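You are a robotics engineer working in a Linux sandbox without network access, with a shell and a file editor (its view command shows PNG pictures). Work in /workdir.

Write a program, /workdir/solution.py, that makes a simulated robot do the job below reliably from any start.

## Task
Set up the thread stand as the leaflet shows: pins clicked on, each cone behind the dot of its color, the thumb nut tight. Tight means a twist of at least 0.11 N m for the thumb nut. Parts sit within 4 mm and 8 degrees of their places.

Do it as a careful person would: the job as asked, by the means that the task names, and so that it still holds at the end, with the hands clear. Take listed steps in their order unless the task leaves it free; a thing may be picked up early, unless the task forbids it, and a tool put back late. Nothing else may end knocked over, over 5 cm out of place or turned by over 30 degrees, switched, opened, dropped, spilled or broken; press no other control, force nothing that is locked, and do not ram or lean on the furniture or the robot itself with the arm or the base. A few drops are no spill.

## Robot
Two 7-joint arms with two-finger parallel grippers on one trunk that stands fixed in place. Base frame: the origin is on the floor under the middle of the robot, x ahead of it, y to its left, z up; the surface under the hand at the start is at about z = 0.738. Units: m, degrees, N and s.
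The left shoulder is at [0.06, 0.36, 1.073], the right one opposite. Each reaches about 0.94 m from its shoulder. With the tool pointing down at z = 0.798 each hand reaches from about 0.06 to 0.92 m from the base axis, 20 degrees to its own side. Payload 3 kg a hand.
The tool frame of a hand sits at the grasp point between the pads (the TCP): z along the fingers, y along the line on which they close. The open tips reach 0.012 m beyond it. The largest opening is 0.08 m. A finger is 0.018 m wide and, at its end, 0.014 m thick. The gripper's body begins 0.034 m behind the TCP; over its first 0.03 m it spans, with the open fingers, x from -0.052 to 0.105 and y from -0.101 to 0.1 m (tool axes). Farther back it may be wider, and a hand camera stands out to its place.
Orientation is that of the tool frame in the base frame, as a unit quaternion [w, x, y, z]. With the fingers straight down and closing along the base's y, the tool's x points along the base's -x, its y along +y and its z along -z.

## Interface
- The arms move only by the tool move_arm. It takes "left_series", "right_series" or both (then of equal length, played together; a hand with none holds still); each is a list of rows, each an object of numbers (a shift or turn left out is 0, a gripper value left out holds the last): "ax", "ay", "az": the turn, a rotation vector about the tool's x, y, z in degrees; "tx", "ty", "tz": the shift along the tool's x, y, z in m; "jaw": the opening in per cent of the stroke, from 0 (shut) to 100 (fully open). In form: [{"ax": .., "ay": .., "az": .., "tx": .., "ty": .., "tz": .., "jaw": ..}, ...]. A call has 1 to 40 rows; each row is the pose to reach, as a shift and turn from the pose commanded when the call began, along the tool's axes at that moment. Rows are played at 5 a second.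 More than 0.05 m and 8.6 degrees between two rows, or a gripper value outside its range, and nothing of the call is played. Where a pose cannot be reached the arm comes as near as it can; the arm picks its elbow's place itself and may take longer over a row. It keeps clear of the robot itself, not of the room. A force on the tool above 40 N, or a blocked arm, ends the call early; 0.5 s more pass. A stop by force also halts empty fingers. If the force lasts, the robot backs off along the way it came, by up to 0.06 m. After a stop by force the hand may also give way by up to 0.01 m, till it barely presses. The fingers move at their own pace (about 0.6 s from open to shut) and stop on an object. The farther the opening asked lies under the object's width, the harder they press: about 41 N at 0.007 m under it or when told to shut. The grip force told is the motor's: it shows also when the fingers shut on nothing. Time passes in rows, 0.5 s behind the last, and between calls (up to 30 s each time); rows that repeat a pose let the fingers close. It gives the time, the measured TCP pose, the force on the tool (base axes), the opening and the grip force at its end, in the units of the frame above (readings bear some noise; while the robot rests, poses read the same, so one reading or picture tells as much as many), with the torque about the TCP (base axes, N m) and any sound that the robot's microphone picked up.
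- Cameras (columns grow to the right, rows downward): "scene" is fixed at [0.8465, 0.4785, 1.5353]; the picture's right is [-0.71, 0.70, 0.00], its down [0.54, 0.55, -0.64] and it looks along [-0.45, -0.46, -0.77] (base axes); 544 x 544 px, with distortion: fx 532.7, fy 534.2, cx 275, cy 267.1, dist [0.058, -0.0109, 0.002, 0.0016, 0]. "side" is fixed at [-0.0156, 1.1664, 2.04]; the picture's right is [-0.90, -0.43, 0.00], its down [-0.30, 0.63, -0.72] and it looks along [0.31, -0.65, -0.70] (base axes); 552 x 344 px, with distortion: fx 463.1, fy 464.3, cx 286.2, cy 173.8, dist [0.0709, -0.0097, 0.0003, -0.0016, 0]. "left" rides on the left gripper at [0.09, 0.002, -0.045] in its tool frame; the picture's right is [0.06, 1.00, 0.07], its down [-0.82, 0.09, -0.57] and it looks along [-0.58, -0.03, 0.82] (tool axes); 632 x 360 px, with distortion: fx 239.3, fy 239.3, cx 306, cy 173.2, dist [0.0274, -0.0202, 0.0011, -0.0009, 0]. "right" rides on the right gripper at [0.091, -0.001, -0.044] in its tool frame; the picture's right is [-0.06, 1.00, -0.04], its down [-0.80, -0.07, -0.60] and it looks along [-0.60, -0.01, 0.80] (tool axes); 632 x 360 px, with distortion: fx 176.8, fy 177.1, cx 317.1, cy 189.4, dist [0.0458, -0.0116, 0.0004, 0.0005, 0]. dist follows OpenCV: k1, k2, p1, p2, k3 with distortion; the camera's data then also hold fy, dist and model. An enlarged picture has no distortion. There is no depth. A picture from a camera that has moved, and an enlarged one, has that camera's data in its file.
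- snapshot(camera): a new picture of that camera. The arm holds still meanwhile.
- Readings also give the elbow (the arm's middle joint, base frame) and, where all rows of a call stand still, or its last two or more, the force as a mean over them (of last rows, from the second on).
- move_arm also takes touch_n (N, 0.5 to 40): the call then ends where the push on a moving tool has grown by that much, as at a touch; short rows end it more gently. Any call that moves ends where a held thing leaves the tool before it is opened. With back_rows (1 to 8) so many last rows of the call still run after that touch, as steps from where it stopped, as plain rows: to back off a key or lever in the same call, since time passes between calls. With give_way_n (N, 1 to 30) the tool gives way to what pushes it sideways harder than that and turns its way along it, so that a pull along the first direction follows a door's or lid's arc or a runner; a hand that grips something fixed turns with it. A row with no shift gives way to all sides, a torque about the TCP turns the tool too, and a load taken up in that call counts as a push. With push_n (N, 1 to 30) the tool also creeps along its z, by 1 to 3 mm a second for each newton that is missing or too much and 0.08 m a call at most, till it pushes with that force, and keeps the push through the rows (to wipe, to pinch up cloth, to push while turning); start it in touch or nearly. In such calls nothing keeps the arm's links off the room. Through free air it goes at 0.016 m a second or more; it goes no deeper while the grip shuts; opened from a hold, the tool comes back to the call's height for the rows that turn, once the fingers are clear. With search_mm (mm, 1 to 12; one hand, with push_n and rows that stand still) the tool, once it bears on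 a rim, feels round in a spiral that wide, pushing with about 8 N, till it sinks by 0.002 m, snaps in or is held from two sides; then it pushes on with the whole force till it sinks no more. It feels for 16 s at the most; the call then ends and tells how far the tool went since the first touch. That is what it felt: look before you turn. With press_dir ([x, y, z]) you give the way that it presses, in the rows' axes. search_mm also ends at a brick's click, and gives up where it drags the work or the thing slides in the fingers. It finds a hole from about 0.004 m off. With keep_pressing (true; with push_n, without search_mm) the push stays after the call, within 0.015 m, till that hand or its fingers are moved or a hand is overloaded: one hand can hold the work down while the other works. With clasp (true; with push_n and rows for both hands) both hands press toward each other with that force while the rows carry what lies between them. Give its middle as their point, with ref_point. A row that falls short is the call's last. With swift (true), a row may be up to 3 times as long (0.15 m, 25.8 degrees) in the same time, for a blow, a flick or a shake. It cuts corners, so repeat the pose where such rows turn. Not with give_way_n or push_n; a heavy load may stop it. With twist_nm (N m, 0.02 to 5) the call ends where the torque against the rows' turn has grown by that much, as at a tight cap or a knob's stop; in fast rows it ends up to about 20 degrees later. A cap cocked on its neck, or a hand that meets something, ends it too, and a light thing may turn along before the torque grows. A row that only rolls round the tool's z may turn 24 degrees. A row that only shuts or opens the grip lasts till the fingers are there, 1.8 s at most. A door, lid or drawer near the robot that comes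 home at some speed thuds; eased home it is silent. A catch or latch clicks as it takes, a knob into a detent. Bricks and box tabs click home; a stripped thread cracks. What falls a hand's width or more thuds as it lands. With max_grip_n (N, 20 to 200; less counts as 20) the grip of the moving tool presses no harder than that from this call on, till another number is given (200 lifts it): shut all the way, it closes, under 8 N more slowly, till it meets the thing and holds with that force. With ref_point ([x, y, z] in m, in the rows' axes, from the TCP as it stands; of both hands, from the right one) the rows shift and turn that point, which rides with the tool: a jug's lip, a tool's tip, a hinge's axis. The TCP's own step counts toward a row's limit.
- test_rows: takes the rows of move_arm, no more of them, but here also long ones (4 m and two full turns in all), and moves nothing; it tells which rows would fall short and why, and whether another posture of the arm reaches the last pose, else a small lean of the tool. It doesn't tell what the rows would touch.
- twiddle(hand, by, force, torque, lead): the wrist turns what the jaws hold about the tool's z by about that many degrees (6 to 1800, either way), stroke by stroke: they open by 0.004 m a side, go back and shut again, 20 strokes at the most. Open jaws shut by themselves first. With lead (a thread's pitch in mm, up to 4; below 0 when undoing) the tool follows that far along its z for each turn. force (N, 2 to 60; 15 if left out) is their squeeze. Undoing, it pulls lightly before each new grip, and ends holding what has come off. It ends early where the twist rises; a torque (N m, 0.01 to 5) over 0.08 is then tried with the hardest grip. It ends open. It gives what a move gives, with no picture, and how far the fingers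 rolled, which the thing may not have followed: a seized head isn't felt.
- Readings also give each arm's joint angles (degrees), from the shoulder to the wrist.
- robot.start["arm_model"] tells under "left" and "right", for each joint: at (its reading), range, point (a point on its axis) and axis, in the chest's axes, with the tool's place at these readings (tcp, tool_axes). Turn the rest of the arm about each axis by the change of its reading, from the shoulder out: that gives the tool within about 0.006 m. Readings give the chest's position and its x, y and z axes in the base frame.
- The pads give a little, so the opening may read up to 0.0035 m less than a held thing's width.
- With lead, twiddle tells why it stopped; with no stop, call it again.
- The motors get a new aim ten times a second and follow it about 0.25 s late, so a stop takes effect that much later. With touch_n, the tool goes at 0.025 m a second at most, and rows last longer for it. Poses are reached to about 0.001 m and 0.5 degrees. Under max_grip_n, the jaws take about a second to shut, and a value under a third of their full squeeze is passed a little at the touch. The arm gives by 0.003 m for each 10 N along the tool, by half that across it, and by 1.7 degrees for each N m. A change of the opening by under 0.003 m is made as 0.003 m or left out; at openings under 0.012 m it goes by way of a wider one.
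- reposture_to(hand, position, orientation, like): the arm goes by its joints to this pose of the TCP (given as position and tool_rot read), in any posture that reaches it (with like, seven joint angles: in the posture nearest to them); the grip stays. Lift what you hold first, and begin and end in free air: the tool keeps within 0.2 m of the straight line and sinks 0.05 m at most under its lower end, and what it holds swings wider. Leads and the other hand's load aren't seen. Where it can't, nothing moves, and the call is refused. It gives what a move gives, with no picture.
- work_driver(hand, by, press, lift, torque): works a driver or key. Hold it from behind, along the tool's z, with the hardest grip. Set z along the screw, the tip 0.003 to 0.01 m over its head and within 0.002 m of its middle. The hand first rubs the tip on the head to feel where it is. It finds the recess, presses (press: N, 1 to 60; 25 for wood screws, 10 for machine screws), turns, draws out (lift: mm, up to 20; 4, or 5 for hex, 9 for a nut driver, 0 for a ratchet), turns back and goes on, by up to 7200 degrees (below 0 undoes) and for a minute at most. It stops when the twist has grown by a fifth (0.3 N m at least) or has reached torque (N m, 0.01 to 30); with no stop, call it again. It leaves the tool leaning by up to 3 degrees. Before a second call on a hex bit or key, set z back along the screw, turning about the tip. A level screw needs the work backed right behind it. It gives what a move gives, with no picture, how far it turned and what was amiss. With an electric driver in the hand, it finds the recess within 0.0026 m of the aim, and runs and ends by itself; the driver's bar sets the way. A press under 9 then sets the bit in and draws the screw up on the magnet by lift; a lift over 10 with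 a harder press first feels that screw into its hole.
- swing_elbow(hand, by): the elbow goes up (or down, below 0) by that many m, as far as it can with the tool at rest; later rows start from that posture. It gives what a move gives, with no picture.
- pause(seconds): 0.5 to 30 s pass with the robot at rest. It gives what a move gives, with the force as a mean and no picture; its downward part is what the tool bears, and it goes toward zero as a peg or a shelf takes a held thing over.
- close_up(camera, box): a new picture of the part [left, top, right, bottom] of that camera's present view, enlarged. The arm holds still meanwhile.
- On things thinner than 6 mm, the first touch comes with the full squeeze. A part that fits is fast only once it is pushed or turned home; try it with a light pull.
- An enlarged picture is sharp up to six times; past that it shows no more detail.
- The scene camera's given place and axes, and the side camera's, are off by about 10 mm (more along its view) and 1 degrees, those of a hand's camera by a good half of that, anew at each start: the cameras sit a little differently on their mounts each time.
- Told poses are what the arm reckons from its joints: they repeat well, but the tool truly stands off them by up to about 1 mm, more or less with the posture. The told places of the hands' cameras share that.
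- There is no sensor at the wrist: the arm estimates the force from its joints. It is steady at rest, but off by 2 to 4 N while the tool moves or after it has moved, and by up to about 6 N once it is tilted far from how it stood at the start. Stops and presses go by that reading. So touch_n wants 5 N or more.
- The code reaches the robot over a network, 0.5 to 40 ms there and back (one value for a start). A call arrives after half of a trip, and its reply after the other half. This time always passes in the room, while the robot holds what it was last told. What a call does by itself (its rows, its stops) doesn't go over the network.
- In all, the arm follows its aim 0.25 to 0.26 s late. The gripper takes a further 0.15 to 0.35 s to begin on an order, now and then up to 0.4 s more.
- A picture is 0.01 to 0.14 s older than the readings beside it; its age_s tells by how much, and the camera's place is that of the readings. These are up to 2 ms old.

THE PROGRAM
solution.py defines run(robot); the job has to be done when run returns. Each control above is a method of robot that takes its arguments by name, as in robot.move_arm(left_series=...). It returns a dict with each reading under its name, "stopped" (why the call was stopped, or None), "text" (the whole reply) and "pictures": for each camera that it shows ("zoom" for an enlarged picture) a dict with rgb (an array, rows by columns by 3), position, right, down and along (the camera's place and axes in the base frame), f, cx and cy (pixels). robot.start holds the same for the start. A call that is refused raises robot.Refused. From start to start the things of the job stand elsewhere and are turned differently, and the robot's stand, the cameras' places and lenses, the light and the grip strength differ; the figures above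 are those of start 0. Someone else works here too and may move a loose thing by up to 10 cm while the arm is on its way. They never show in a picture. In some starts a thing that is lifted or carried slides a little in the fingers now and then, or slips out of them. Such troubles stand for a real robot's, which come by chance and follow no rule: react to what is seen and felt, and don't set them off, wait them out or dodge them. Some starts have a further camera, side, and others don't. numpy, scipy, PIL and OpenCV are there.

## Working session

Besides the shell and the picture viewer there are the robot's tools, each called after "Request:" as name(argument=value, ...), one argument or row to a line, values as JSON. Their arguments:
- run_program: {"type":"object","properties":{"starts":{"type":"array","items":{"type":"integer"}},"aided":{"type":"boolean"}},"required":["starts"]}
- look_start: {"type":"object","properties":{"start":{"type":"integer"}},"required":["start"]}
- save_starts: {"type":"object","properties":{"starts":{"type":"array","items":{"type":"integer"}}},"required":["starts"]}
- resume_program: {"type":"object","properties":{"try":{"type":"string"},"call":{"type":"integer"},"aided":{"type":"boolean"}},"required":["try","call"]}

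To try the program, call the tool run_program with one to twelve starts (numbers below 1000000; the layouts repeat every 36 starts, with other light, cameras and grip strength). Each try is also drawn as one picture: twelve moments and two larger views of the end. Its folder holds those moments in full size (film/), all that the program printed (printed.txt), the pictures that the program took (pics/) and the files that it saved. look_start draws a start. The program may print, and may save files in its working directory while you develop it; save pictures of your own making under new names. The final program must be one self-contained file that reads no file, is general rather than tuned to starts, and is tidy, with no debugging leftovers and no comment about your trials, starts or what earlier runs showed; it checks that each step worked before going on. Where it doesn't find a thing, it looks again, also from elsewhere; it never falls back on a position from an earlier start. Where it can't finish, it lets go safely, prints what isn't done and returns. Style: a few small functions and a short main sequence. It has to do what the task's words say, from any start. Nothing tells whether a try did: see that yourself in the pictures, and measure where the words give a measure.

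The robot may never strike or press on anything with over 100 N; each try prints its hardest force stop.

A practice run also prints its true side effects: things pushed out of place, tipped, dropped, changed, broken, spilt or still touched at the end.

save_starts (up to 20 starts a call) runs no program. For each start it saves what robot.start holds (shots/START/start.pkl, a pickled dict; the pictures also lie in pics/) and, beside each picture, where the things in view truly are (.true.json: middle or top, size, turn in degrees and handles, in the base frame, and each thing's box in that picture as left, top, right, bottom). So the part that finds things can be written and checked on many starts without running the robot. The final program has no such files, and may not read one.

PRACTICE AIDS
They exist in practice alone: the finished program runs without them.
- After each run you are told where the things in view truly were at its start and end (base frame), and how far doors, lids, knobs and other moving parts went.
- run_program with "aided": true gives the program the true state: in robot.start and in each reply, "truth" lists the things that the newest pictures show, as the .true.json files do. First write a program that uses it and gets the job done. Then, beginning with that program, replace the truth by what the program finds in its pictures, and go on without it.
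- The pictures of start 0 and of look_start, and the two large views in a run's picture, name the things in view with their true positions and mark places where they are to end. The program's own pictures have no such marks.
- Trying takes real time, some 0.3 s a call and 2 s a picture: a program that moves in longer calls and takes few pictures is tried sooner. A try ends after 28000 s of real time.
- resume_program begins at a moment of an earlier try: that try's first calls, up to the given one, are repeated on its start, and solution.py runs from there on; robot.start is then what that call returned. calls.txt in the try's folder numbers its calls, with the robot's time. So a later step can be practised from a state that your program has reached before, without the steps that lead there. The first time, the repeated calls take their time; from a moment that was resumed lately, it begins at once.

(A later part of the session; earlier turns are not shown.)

View /workdir/pics/m1.png

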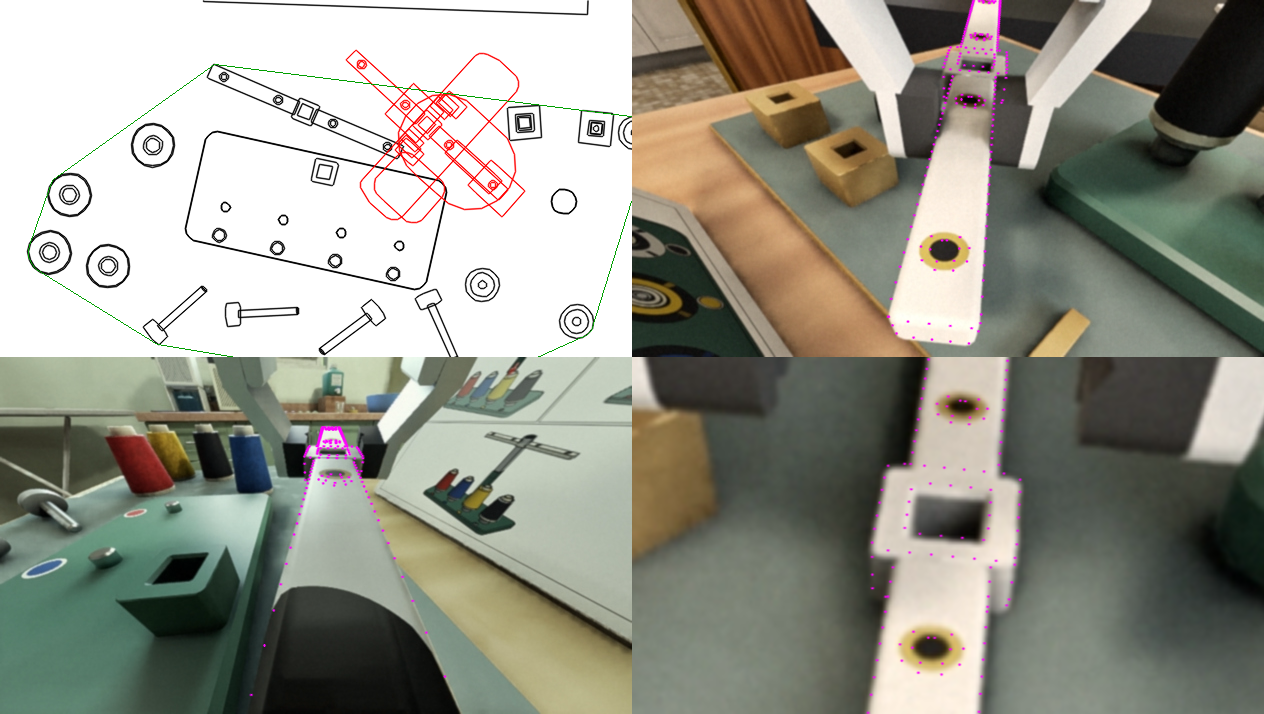

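```bash
cd /workdir/src; wc -l p*.py; cat p1_shapes.py p2_vision.py
```

```text
  212 p1_shapes.py
  100 p2_vision.py
   62 p2b_search.py
  138 p3_arm.py
  130 p4_bench.py
  170 p5_find.py
  118 p6_plan.py
  251 p7_job.py
 1181 total
"""Sets up the thread stand: pins, holders, cones, masts, guide bar and thumb nut.

Every part is found by fitting the edges of its shape to pictures of the hand cameras.
Lengths are in mm, angles in degrees; a pose is a 4 x 4 matrix in the robot's base frame.
"""
from collections import namedtuple
from contextlib import suppress
from functools import cache
from itertools import islice, product, takewhile

import cv2
import numpy as np
from numpy.linalg import inv, norm
from scipy.optimize import least_squares, linear_sum_assignment
from scipy.spatial import Delaunay, KDTree
from scipy.spatial.distance import cdist
from scipy.spatial.transform import Rotation

X, Y, Z = np.eye(3)


class Trouble(Exception):
    """A step did not work."""


# ---------------------------------------------------------------- poses

def pose(shift=(0, 0, 0), turn=(0, 0, 0)):
    """The pose, or row of poses, with that shift and rotation vector."""
    shift, turn = np.broadcast_arrays(shift, turn)
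    T = np.zeros(shift.shape[:-1] + (4, 4))
    T[..., :3, :3] = Rotation.from_rotvec(np.array(turn, float), degrees=True).as_matrix()
    T[..., :3, 3], T[..., 3, 3] = shift, 1
    return T


def frame(axes, metres):
    """The pose with these axes and this origin, as the robot tells them."""
    return pose(1000 * np.array(metres), rotvec(np.transpose(axes)))


def rotvec(T):
    return Rotation.from_matrix(T[..., :3, :3]).as_rotvec(degrees=True)


def apply(T, points):
    return points @ T[:3, :3].T + T[:3, 3]


def raised(T, height):
    return pose(height * Z) @ T


def unit(vectors):
    return vectors / np.maximum(norm(vectors, axis=-1, keepdims=True), 1e-9)


def wrap(angle, period=360):
    return (angle + period / 2) % period - period / 2


def swing(a, b):
    """The rotation vector that takes direction a to direction b."""
    axis = np.cross(a, b)
    return unit(axis) * np.degrees(np.arctan2(norm(axis), a @ b))


DOWN = pose(turn=180 * Y)


# ---------------------------------------------------------------- shapes

def solid(z0, z1, r0, r1=None, core=(0, 0), at=(0, 0), rims=(1, 1)):
    """An upright frustum whose section is a rectangle of half sides `core`, grown by r."""
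    return [*at, *core, z0, z1, r0, r0 if r1 is None else r1, *rims]


def box(z0, z1, half_x, half_y, r=1, **more):
    return solid(z0, z1, r, core=(half_x - r, half_y - r), **more)


def line(z, r, **more):
    """A closed line on a level face: a printed ring or the mouth of a hole."""
    return solid(z, z, r, rims=(1, 0), **more)


def gap(shape, points):
    """The signed distance of points from a shape, which is an array of solids."""
    x, y, a, b, z0, z1, r0, r1 = shape[shape[:, 5] > shape[:, 4], :8].T
    dx, dy, z = abs(points[..., :1] - x) - a, abs(points[..., 1:2] - y) - b, points[..., 2:]

    def corner(u, v):
        return np.where((u > 0) & (v > 0), np.sqrt(u * u + v * v), np.maximum(u, v))

    side = corner(dx, dy) - r0 - (r1 - r0) * np.clip((z - z0) / (z1 - z0), 0, 1)
    return corner(side, np.maximum(z0 - z, z - z1)).min(-1)


def rings(shape, count=96):
    """The lower and upper rim of each solid, as polygons."""
    angles = (np.arange(count) + .5) * 2 * np.pi / count
    out, s = np.c_[np.cos(angles), np.sin(angles)], shape[:, None, None]
    level = s[..., :2] + np.sign(out) * s[..., 2:4] + out * shape[:, 6:8, None, None]
    return np.concatenate([level, shape[:, 4:6, None, None].repeat(count, 2)], -1)


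def outline(shape, eye, count):
    """Evenly spread points and tangents on the rims and silhouettes, as seen from eye."""
    here = rings(shape)
    ahead, low, high, rims = np.roll(here, -1, 2), here[:, 0], here[:, 1], shape[:, 8:] > 0
    facing = (np.cross(ahead[:, 0] - low, high - low) * (eye - low)).sum(-1) > 0
    sides = facing != np.roll(facing, 1, 1)
    starts = np.r_[here[rims].reshape(-1, 3), low[sides]]
    ends = np.r_[ahead[rims].reshape(-1, 3), high[sides]]
    run = np.cumsum(norm(ends - starts, axis=1))
    marks = (np.arange(count) + .5) * run[-1] / count
    k = np.searchsorted(run, marks)
    tangents = unit(ends - starts)[k]
    return ends[k] - tangents * (run[k] - marks)[:, None], tangents


def skin(shape, step):
    """Points on the surface, about a step apart."""
    corners = rings(shape).reshape(-1, 3)
    spans = [slice(a - 1, b + step, step) for a, b in zip(corners.min(0), corners.max(0))]
    points = np.mgrid[spans].reshape(3, -1).T
    points = points[abs(gap(shape, points) - step / 2) <= step / 2]
    away = gap(shape, points)[:, None]
    return points - away * unit(gap(shape, points[:, None] + .01 * np.eye(3)) - away)


class Kind:
    """A sort of thing. Its z axis points up where it is mounted.

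    turns: in how many ways round it fits; rests: the tilts at which it may lie;
    grips: (x, z, width) of the places to hold it by.
    """

    def __init__(self, name, solids, turns=24, rests=(0,), grips=()):
        self.name, self.shape = name, np.array(solids, float)
        self.turns, self.rests, self.grips = turns, rests, grips
        self.corners = rings(self.shape, 16).reshape(-1, 3)
        self.middle = (self.corners.min(0) + self.corners.max(0)) / 2
        self.radius = norm(self.corners - self.middle, axis=1).max()
        self.skin = skin(self.shape, 5 + self.radius / 25)


def resting(kind, tilt):
    """The pose of a thing that lies at that tilt on the plane z = 0, its middle over the origin."""
    T = pose(turn=tilt * Y) @ pose(-kind.middle)
    return raised(T, -apply(T, kind.corners)[:, 2].min())


class Thing:
    def __init__(self, kind, T=None):
        self.kind, self.T = kind, T
        self.colour = self.seat = None
        self.support = 0

    @property
    def middle(self):
        return apply(self.T, self.kind.middle)

    @property
    def corners(self):
        return apply(self.T, self.kind.corners)


STUDS = [(x, -18) for x in (-99, -33, 33, 99)]
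DOTS = [(x, -50) for x, _ in STUDS]
SOCKET = (0, 44)
PLATE = 18

BASE = Kind('base', [
    box(-16, -3, 137, 62, 14), solid(-3, 0, 14, 11, core=(123, 48), rims=(0, 1)),
    box(0, 22, 13, 13, 3, at=SOCKET), line(22, 1, core=(6.5, 6.5), at=SOCKET),
    *[line(0, r, at=dot) for dot in DOTS for r in (5.9, 7.5)],
    *[solid(0, 6.9, 5, at=stud) for stud in STUDS],
    *[solid(6.9, 8, 5, 3.9, at=stud, rims=(0, 1)) for stud in STUDS]], turns=1)
PIN = Kind('pin', [solid(0, 13, 13), solid(13, 78.5, 4), solid(78.5, 80, 4, 2.5, rims=(0, 1))],
           rests=(0, 97), grips=[(0, z, 8) for z in (62, 70, 50, 30)])
HOLDER = Kind('holder', [solid(0, 3.5, 18.8), solid(3.5, 38, 13.3, 10.2), line(38, 4.5)],
              rests=(0, 15, 104), grips=[(0, 32, 22)])
CONE = Kind('cone', [solid(0, 2, 23, rims=(1, 0)), solid(2, 68, 24.2, 17.5), solid(68, 77, 10.8),
                     line(77, 7.6)], rests=(0, 96), grips=[(0, 60, 38)])
LOWER = Kind('lower mast', [box(0, 20, 6, 6), box(20, 110, 10, 10, 2), line(110, 1, core=(6.5, 6.5))],
             turns=4, rests=(0, 90), grips=[(0, 92, 20)])
UPPER = Kind('upper mast', [box(0, 20, 6, 6), box(20, 104, 8.5, 8.5, 1.5), box(104, 112, 6, 6),
                            solid(112, 125, 3)], turns=4, rests=(0, 90), grips=[(0, 96, 17)])
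BAR = Kind('guide bar', [
    *[box(1, 8.3, 52.5, 8, 1.5, at=(x, 0)) for x in (-62.5, 62.5)],
    box(0, 9.5, 12, 12, 2), line(9.5, .5, core=(6.5, 6.5)),
    *[line(8.3, r, at=(x, 0)) for x, _ in STUDS for r in (3, 5)]],
    turns=2, grips=[(0, 5, 24)] + [(x, 5, 16) for x in (-50, 50, -68, 68, -86, 86)])
NUT = Kind('thumb nut', [solid(0, 15.5, 13.8), solid(15.5, 16.5, 13.8, 12.8, rims=(0, 1))],
           grips=[(0, 15, 27)])
BLOCK = Kind('block', [box(-1, 19, 18, 18, 1.5)], turns=4)
LEAFLET = Kind('leaflet', [box(0, 302, 1.5, 213)], turns=1, rests=(30,))
MASTS = LOWER, UPPER


@cache
def hand(opening):
    """The gripper with its camera and wrist, in the tool frame."""
    fingers = [box(z0, z1, half_x, half_y, at=(0, side * (opening / 2 + out))) for side in (-1, 1)
               for z0, z1, half_x, half_y, out in ((-8, 12, 9, 7, 7), (-14, -2, 10, 7, 14), (-34, -14, 11, 9, 18))]
    return np.array(fingers + [
        solid(-93, -34, 16, 12, core=(10, 91)), box(-88, -42, 18, 23, at=(-37, 0)),
        box(-89, -47, 21, 19, at=(90, 0)), box(-100, -65, 30, 10, at=(50, 0)),
        solid(-260, -90, 50), box(-148, -107, 30, 30, 15, at=(0, 65))])


# ---------------------------------------------------------------- seeing

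class View:
    """An enlarged picture, the pose of its camera, and the hand that stands before it."""

    def __init__(self, picture, camera, own_hand):
        self.rgb = cv2.GaussianBlur(picture['rgb'], (0, 0), .7)
        self.lens = np.array([[picture['f'], 0, picture['cx']], [0, picture['f'], picture['cy']], Z])
        self.camera, self.own_hand = camera, own_hand

    def pixels(self, points):
        seen = apply(self.lens @ inv(self.camera)[:3], points)
        return (seen[..., :2] / np.maximum(seen[..., 2:], 1)).astype('f4')

    def shades(self, points):
        """The logarithm of the colour at a grid of points."""
        rgb = cv2.remap(self.rgb, self.pixels(points), None, cv2.INTER_LINEAR, borderMode=cv2.BORDER_REPLICATE)
        return np.log(rgb + np.float32(40))

    def shows(self, points, bodies):
        """Which points lie in the picture, hidden by none of the (pose, shape) bodies."""
        pixels = self.pixels(points)
        inside = ((pixels > 3) & (pixels < np.array(self.rgb.shape[1::-1]) - 4)).all(1)
        inside[inside] = in_sight(points[inside], self.camera[:3, 3], [self.own_hand, *bodies])
        return inside


def in_sight(points, eye, bodies):
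    """Which points have a free line to the eye."""
    free = np.ones(len(points), bool)
    shares = np.r_[np.geomspace(.002, .1, 12), np.arange(.13, .9, .03)]
    rays = points[:, None] + (eye - points)[:, None] * shares[:, None]
    for T, shape in bodies:
        local, corners = apply(inv(T), rays), rings(shape, 16).reshape(-1, 3)
        near = ((local > corners.min(0)) & (local < corners.max(0))).all(-1)
        free[np.nonzero(near)[0][gap(shape, local[near]) < -.1]] = False
    return free


def edges(view, thing, bodies, reach):
    """The thing's visible outline: points, normals, and offsets and strengths of edges beside them."""
    eye = view.camera[:3, 3]
    points, tangents = outline(thing.kind.shape, apply(inv(thing.T), eye), int(100 + 3 * thing.kind.radius))
    points, tangents = apply(thing.T, points), tangents @ thing.T[:3, :3].T
    seen = view.shows(points, [(thing.T, thing.kind.shape), *bodies])
    if not seen.any():
        return None
    points, rays = points[seen], unit(eye - points[seen])
    normals = unit(np.cross(tangents[seen], rays))
    step = max(np.median((points - eye) @ view.camera[:3, 2]) / view.lens[0, 0], reach / 25)
    count = int(reach / step) + 4
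    offsets = step * np.arange(-count, count + 1)
    grid = points[:, None] + normals[:, None] * offsets[:, None]
    a, b, c = (view.shades(grid + k * step * np.cross(normals, rays)[:, None]) for k in (-1.5, 0, 1.5))
    mean = (a + b + c) / 3
    across, along = norm(mean[:, 2:] - mean[:, :-2], axis=2), norm(c - a, axis=2)[:, 2:-2]
    before, peak, after = across[:, :-2], across[:, 1:-1], across[:, 2:]
    strength = (peak > before) * (peak >= after) * (along < .7 * peak) * peak ** 2 / (peak ** 2 + .07 ** 2)
    place = offsets[2:-2] + step * np.clip((after - before) / np.maximum(2 * peak - before - after, 1e-6), -1, 1) / 2
    best = np.argsort(-strength, 1)[:, :5]
    return points, normals, np.take_along_axis(place, best, 1), np.take_along_axis(strength, best, 1)


def settle(slopes, offsets, strength, starts, home, spread, blurs):
    """From each start, slides the outline onto the edges; gives the best motion and its support."""
    motions, stiffness = starts, len(slopes) / 200 / spread ** 2
    for blur in blurs:
        pull = strength * np.exp(-.5 * ((offsets - (motions @ slopes.T)[..., None]) / blur) ** 2)
        aims, weights = offsets[np.arange(len(slopes)), pull.argmax(2)], pull.max(2)
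        weighted = slopes.T * weights[:, None]
        motions = np.linalg.solve(weighted @ slopes + np.diag(stiffness),
                                  weighted @ aims[..., None] + (stiffness * home)[:, None])[..., 0]
    best = (weights.mean(1) - .003 * (((motions - home) / spread) ** 2).sum(1)).argmax()
    return motions[best], weights[best].sum() / max(len(slopes), 60)


def fit(thing, views, bodies, spread, blur=.5, about=None):
    """Moves the thing to where the views show it; gives the share of its outline that was found.

    spread: how far it may be off, as shifts and turns in the frame `about` (level, if left out).
    """
    about = pose(thing.middle) if about is None else about
    spread, moved, dice = np.array(spread, float), np.zeros(6), np.random.default_rng(0)
    for share, tries in ((1, 12), (.4, 6), (.1, 1)):
        reach = 3 * blur + 2.5 * share * spread[:3].max()
        found = [e for e in (edges(view, thing, bodies, reach) for view in views) if e]
        if not found:
            thing.support = 0
            break
        points, normals, offsets, strength = map(np.concatenate, zip(*found))
        normals = normals @ about[:3, :3]
        slopes = np.c_[normals, np.radians(np.cross(apply(inv(about), points), normals))]
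        starts = np.r_[np.zeros((1, 6)), dice.normal(size=(tries - 1, 6)) * spread * share]
        blurs = np.geomspace(reach / 3, blur, 8)
        motion, thing.support = settle(slopes, offsets, strength, starts, -moved, spread, blurs)
        thing.T = about @ pose(motion[:3], motion[3:]) @ inv(about) @ thing.T
        moved += motion
    return thing.support
```

```bash
cd /workdir/src; cat p2b_search.py p3_arm.py p4_bench.py
```

```text
class Relief:
    """The edges in several views, laid on level planes, to search the table for a shape."""

    def __init__(self, views, area, cell):
        self.cell, self.size = cell, (1120 // cell, 720 // cell)
        self.grid = area @ np.diag([self.cell, self.cell, 1, 1]) @ pose([-self.size[0] / 2, -self.size[1] / 2, 0])
        self.maps = [(self.edge_map(view), apply(inv(self.grid), view.camera[:3, 3])) for view in views]
        self.layers = {}

    def edge_map(self, view):
        """For each cell of the table: the edge's doubled direction, and whether the view shows it."""
        fine = self.grid @ np.diag([.5, .5, 1, 1]) @ pose([-.5, -.5, 0])
        warp = inv((view.lens @ (inv(view.camera) @ fine)[:3])[:, [0, 1, 3]]), (2 * self.size[0], 2 * self.size[1])
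        shades = cv2.warpPerspective(np.log(view.rgb + np.float32(40)), *warp)
        shown = cv2.erode(cv2.warpPerspective(np.ones(view.rgb.shape[:2], 'u1'), *warp), np.ones((7, 7)))
        slope = ((cv2.Scharr(shades, -1, 1, 0) + 1j * cv2.Scharr(shades, -1, 0, 1)) ** 2).sum(2) * shown
        slope /= cv2.GaussianBlur(abs(slope), (0, 0), 2) + .6
        field = cv2.GaussianBlur(np.dstack([slope.real, slope.imag, shown]), (0, 0), .8)
        return cv2.resize(field, self.size, interpolation=cv2.INTER_AREA).astype('f2')

    def layer(self, height):
        """The mean of the views' edges, if all that they show were at this height."""
        if height not in self.layers:
            total = 0
            for field, eye in self.maps:
                share = height / eye[2]
                total += cv2.warpAffine(field.astype('f4'), np.c_[np.eye(2) * (1 - share), eye[:2] * share], self.size)
            self.layers[height] = np.pad((total[..., 0] + 1j * total[..., 1]) / (total[..., 2] + 1), 80)
        return self.layers[height]

    def scores(self, points, tangents):
        """How well the outline fits at each cell; its edges must show in every direction."""
        phases = (tangents[:, 1] + 1j * tangents[:, 0]) ** 2
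        groups = np.round(np.angle(phases / phases[0]) / np.pi).astype(int) % 2
        sums = np.zeros((2, *self.size[::-1]), 'c8')
        for point, phase, group in zip(points, phases, groups):
            x, y = 80 + np.round(point[:2] / self.cell).astype(int)
            sums[group] += self.layer(4 * round(point[2] / 4))[y:y + self.size[1], x:x + self.size[0]] * complex(phase)
        return np.sqrt(sums.real.clip(0).prod(0)) / len(points)

    def candidates(self, kind, tilt, height, count):
        """The likeliest poses of a shape that rests at that tilt, that high over the table."""
        rest = raised(resting(kind, tilt), height)
        shape = np.r_[kind.shape, BLOCK.shape] if kind in MASTS and not tilt else kind.shape
        eye = apply(inv(rest), 600 * Z)
        points, tangents = outline(shape, eye, 130)
        tangents = tangents @ rest[:3, :3].T
        seen = in_sight(points, eye, [(np.eye(4), shape)]) & (abs(tangents[:, 2]) < .9)
        points, tangents = apply(rest, points[seen]), tangents[seen]
        step = 30 if kind.turns > 4 and tilt < 30 else 75 * self.cell / kind.radius
        yaws = np.arange(0, 360 / (1 if tilt else kind.turns), step)
        best, which = np.zeros((2, *self.size[::-1]))
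        for yaw in yaws:
            turned = pose(turn=yaw * Z)
            score = self.scores(apply(turned, points), apply(turned, tangents))
            which[score > best], best = yaw, np.maximum(best, score)
        ys, xs = np.nonzero((best == cv2.dilate(best, np.ones((9, 9)))) & (best > 0))
        top = np.argsort(-best[ys, xs])[:count]
        return [pose(apply(self.grid, np.array([x, y, 0])), which[y, x] * Z + swing(X, unit(self.grid[:3, 0]))) @ rest
                for x, y in zip(xs[top], ys[top])]


# ---------------------------------------------------------------- the arms

STRETCHED = 29      # the elbow's angle when the arm is straight


def camera_pose(picture):
    return frame([picture[axis] for axis in ('right', 'down', 'along')], picture['position'])


def between(poses, step):
    """The poses after the first, filled up to steps that are short enough for a row."""
    path = []
    for a, b in zip(poses, poses[1:]):
        change = inv(a) @ b
        count = int(max(norm(change[:3, 3]) / step, norm(rotvec(change)) / 7.5)) + 1
        shares = np.arange(1, count + 1)[:, None] / count
        path += list(a @ pose(shares * change[:3, 3], shares * rotvec(change)))
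    return path


class Arm:
    """One arm: its readings, its reach, its moves and its camera."""

    def __init__(self, robot, side):
        start, model = robot.start, robot.start['arm_model'][side]
        self.robot, self.side, lens = robot, side, start['pictures'][side]
        self.focal, self.centre, self.size = lens['f'], np.r_[lens['cx'], lens['cy']], np.array(lens['rgb'].shape[1::-1])
        self.rest, self.limits = np.array(model['at']), np.transpose(model['range'])
        self.axes, self.pivots = np.array(model['axis']), 1000 * np.array(model['point'])
        self.chest = frame(start['chest axes'], start['chest position'])
        self.tcp = frame(model['tool_axes'], model['tcp'])
        self.shoulder = apply(self.chest, self.pivots[0])
        self.home = pose(self.shoulder + [340, 0, 220]) @ DOWN
        self.load, self.grip, self.snaps = None, None, 0
        self.read(start)
        self.mount = self.told_mount = inv(self.T) @ camera_pose(lens)

    def read(self, reply):
        w, *xyz = reply[self.side + '_tool_rot']
        self.T = frame(Rotation.from_quat([*xyz, w]).as_matrix().T, reply[self.side + '_position'])
        self.joints = np.array(reply[self.side + '_joint angles'])
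        self.force = np.array(reply[self.side + '_contact_force'])
        self.opening = 1000 * reply[self.side + '_opening']
        self.snaps += 'snap' in reply['text']
        if self.load:
            self.load.T = self.T @ inv(self.grip)
        return reply

    def chain(self, joints):
        """For rows of joint angles: the tool's poses, the joints' axes and their pivots."""
        T, axes, pivots = np.tile(self.chest, (len(joints), 1, 1)), [], []
        for axis, pivot, turn in zip(self.axes, self.pivots, (joints - self.rest).T):
            T = T @ pose(pivot, turn[:, None] * axis)
            axes.append(T[:, :3, :3] @ axis)
            pivots.append(T[:, :3, 3])
            T = T @ pose(-pivot)
        return T @ self.tcp, np.stack(axes, 1), np.stack(pivots, 1)

    def solve(self, goals):
        """Joint angles for each pose, and how awkward they are (inf: out of reach)."""
        goals, (low, high) = np.array(goals), self.limits
        joints, centre = np.tile(self.rest, (len(goals), 1)), (low[6] + high[6]) / 2
        for turn in range(40):
            T, axes, pivots = self.chain(joints)
            miss = np.c_[(goals - T)[:, :3, 3] / 5, rotvec(goals @ inv(T))]
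            if abs(miss).max() < .05:
                break
            J = np.concatenate([np.radians(np.cross(axes, T[:, None, :3, 3] - pivots)) / 5, axes], 2)
            J[:, :6] *= turn > 0
            step = (J @ np.linalg.solve(J.swapaxes(1, 2) @ J + .002 * np.eye(6), miss[..., None]))[..., 0]
            joints += step / np.maximum(abs(step[:, :6]).max(1, keepdims=True) / 15, 1)
            joints[:, 6] = centre + wrap(joints[:, 6] - centre)
            joints[:, :6] = np.clip(joints, low + 6, high - 6)[:, :6]
            joints[:, 3] = np.maximum(joints[:, 3], STRETCHED)
        room = np.minimum(np.minimum(joints - low, high - joints).min(1), joints[:, 3] - STRETCHED + 6)
        other_hand = norm(pivots - (self.home[:3, 3] + 80 * Z) * [1, -1, 1], axis=2).min(1)
        fine = (norm(miss, axis=1) < .2) & (room > 5) & (other_hand > 280)
        return joints, np.where(fine, 30 / np.maximum(room, 5), np.inf)

    def series(self, path):
        """The argument of move_arm that leads along these poses."""
        changes = inv(self.T) @ np.array(path)
        turns = rotvec(changes)
        for before, turn in zip(turns, turns[1:]):
            if norm(turn - before) > 180:
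                turn -= 360 * unit(turn)
        rows = np.c_[changes[:, :3, 3] / 1000, turns].tolist()
        return {self.side + '_series': [dict(zip(('tx', 'ty', 'tz', 'ax', 'ay', 'az'), row)) for row in rows]}

    def can_follow(self, poses):
        return 'fall short' not in self.robot.test_rows(**self.series(poses))['text']

    def move(self, *poses, step=35, **options):
        """Goes straight from pose to pose; tells whether nothing stopped it."""
        path = between([self.T, *poses], step) + [poses[-1]] * 2
        for first in range(0, len(path), 23):
            if self.read(self.robot.move_arm(**self.series(path[first:first + 23]), **options))['stopped']:
                return False
        return True

    def raise_elbow(self):
        """Undoes the elbow's drift to the side."""
        now, upmost = self.chain(np.r_[[self.joints], self.solve([self.T])[0]])[2][:, 3]
        if norm(now - upmost) > 60 and now[2] < upmost[2]:
            log('elbow', self.side, self.joints.round(), now.round(), upmost.round(), self.T[:3, 3].round())
            self.read(self.robot.swing_elbow(hand=self.side, by=.3))
            log('swung', self.joints.round())

    def press(self, force):
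        down = (-self.T[2, :3]).tolist()
        self.read(self.robot.move_arm(**self.series([self.T] * 5), push_n=force, press_dir=down))
        log('press', force, self.T[:3, 3], self.force)

    def twiddle(self, by):
        reply = self.robot.twiddle(hand=self.side, by=by, force=20, torque=.25, lead=by / abs(by))
        return self.read(reply)['stopped'] or ''

    def jaws(self, opening):
        self.read(self.robot.move_arm(**{self.side + '_series': [{'jaw': float(opening / .8)}]}))

    def picture(self, aim, half):
        """An enlarged picture; its middle and half height are given as tangents of the view angle."""
        half = self.size * np.clip(self.focal * half / self.size[1], 1 / 12, 1 / 2)
        middle = np.clip(self.focal * np.array(aim) + self.centre, half, self.size - half)
        reply = self.robot.close_up(camera=self.side, box=np.r_[middle - half, middle + half].tolist())
        self.T = camera_pose(reply['pictures']['zoom']) @ inv(self.told_mount)
        return View(reply['pictures']['zoom'], self.T @ self.mount, (self.T, hand(round(self.opening))[:7]))

    def look(self, points):
        """A picture that takes in these points."""
        seen = apply(inv(self.T @ self.mount), points)
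        seen = np.clip(seen[:, :2] / seen[:, 2:].clip(1), -self.centre / self.focal, self.centre / self.focal)
        return self.picture((seen.min(0) + seen.max(0)) / 2, (np.ptp(seen, axis=0) / [3.5, 2]).max() + .05)

    def look_around(self):
        return [self.picture(aim, .315) for aim in product((-.55, .55), (-.31, .31))]


# ---------------------------------------------------------------- the bench

# What goes where on the base: at which height, how much higher it meets its seat, how much higher it is let go.
LEAFLET_STEPS = [(PIN, STUDS, 0, 8, 0), (HOLDER, STUDS, 13, 67, 8), (CONE, STUDS, 17, 63, 1),
                 (LOWER, [SOCKET], 2, 20, 0), (UPPER, [SOCKET], 92, 20, 0),
                 (BAR, [SOCKET], 196.5, 21, 0), (NUT, [SOCKET], 208, 9, 2)]


class Seat:
    """A place for a part, given in the frame of the thing under it. On a mast, it follows that mast."""

    def __init__(self, kind, under, at=(0, 0, 0), entry=0, drop=0, mast=None):
        self.kind, self.under, self.at, self.entry, self.drop = kind, under, np.array(at), entry, drop
        self.mast, self.colour = mast, None

    @property
    def T(self):
        if self.mast and self.mast.seat:
            return self.mast.T @ pose(self.at - self.mast.seat.at)
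        return self.under.T @ pose(self.at)


class Bench:
    """The arms and all that is known to stand on the table."""

    def __init__(self, robot):
        self.robot, self.arms = robot, [Arm(robot, side) for side in ('left', 'right')]
        self.floor, self.ceiling = 745, 1075
        self.things = [Thing(kind) for kind in (BASE, LEAFLET, BLOCK, BLOCK, *[PIN, HOLDER, CONE] * 4,
                                                LOWER, UPPER, BAR, NUT)]
        self.base = self.things[0]
        (lower,), (upper,) = map(self.all, MASTS)
        self.seats = [Seat(kind, self.base, (*spot, z), entry, drop, {UPPER: lower, BAR: upper, NUT: upper}.get(kind))
                      for kind, spots, z, entry, drop in LEAFLET_STEPS for spot in spots]
        self.workers, self.failures, self.mat, self.supports = [], [], None, None

    def all(self, kind):
        return [thing for thing in self.things if thing.kind is kind]

    def free_seats(self):
        return [seat for seat in self.seats if all(thing.seat is not seat for thing in self.things)]

    def holder(self, thing):
        return next((arm for arm in self.arms if arm.load is thing), None)

    def move_base(self, T):
        for thing in self.things:
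            if thing.seat:
                thing.T = T @ inv(self.base.T) @ thing.T
        self.base.T = T

    def known(self, *but):
        return [thing for thing in self.things if thing.T is not None and thing not in but]

    def bodies(self, *but):
        return [(thing.T, thing.kind.shape) for thing in self.known(*but)]

    def cloud(self, *but):
        return np.concatenate([np.zeros((1, 3))] + [apply(thing.T, thing.kind.skin) for thing in self.known(*but)])


def clearance(shape, T, cloud):
    """How far a shape at that pose keeps from the points, up to 20 mm."""
    local, corners = apply(inv(T), cloud), rings(shape, 16).reshape(-1, 3)
    near = ((local > corners.min(0) - 20) & (local < corners.max(0) + 20)).all(1)
    return gap(shape, local[near]).min(initial=20)


def crossing(arm, goal):
    """Poses from the tool's to the goal; the wrist turns the way round that its joint allows."""
    lean = swing(arm.T[:3, 2], goal[:3, 2])
    wrist = (arm.solve([goal])[0][0, 6] - arm.joints[6]) * (arm.axes[6] @ arm.tcp[:3, 2])
    roll = wrist + wrap(rotvec(inv(pose(turn=lean) @ arm.T) @ goal)[2] - wrist)
    shift = (goal - arm.T)[:3, 3]
    shares = np.linspace(0, 1, int(max(norm(shift) / 33, np.hypot(norm(lean), roll) / 7.3)) + 2)[:, None]
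    return pose(arm.T[:3, 3] + shares * shift, shares * lean) @ pose(turn=rotvec(arm.T)) @ pose(turn=shares * roll * Z)


def travel(bench, arm, goal, *then):
    """Brings the hand to the goal over all that is in the way, in a posture that can go on to `then`."""
    for other in bench.arms:
        if other is not arm and goal is not arm.home and norm(other.T - other.home) > 20:
            travel(bench, other, other.home)
    path, cloud = crossing(arm, goal), bench.cloud(arm.load)
    if len(bench.known()) < len(bench.things):
        path[:, 2, 3] = path[:, 2, 3].clip(bench.ceiling)
    parts = [(hand(round(arm.opening)), np.eye(4))] + ([(arm.load.kind.shape, inv(arm.grip))] if arm.load else [])
    while any(clearance(shape, T @ held, cloud) < 10 for T in between(path, 15)[:-1] for shape, held in parts):
        path[:, 2, 3] = np.maximum(path[:, 2, 3], path[:, 2, 3].min() + 20)
    if not arm.can_follow([*path[::3], path[-1], goal, *then]):
        log('reposture')
        path = np.array([raised(T, max(bench.ceiling + 30 - T[2, 3], 0)) for T in (arm.T, goal)])
        arm.move(path[0])
        x, y, z, w = Rotation.from_matrix(goal[:3, :3]).as_quat().tolist()
        arm.read(arm.robot.reposture_to(hand=arm.side, position=(path[1, :3, 3] / 1000).tolist(),
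                                        orientation=[w, x, y, z], like=arm.solve(path[1:])[0][0].tolist()))
        path = path[1:]
    if not arm.move(*path, goal) or norm(arm.T - goal) > 15:
        raise Trouble(f'the {arm.side} hand was stopped on its way')
    arm.raise_elbow()


def viewpoints(bench, arm, point, count, slant, aside=0):
    """High, unlike poses from which the camera has the point that far aside of its picture's middle."""
    poses = np.array([pose(turn=yaw * Z) @ DOWN @ pose(turn=[roll, pitch, 0]) for yaw, pitch, roll
                      in product(range(0, 360, 30), (-10, 5, 20, 35), (-20, 0, 20))])
    cameras = poses @ arm.mount
    rays = cameras[:, :3, :3] @ unit(Z + aside * X)
    distance = (point[2] - bench.ceiling - cameras[:, 2, 3].clip(30)) / rays[:, 2]
    poses[:, :3, 3] = point - cameras[:, :3, 3] - rays * distance[:, None]
    usable = np.flatnonzero(arm.solve(poses)[1] < 1.5)
    usable = usable[np.argsort(rays[usable, 2])]
    usable = usable[:max(4 * count, (-rays[usable, 2] > np.cos(np.radians(slant))).sum())]
    traits, chosen = np.c_[rays, .4 * poses[:, :3, 0]], list(usable[:1])
    while len(chosen) < min(count, len(usable)):
        chosen.append(usable[norm(traits[usable, None] - traits[chosen], axis=2).min(1).argmax()])
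    return list(poses[chosen])


def tour(bench, arm, poses):
    """Yields at each of the poses that the hand gets to, in an order that spares the wrist."""
    wrists = arm.solve([arm.T, *poses])[0][:, 6]
    for k in np.argsort(wrists[1:] * np.sign(wrists.mean() - wrists[0])):
        try:
            travel(bench, arm, poses[k])
        except arm.robot.Refused:
            continue
        yield
```

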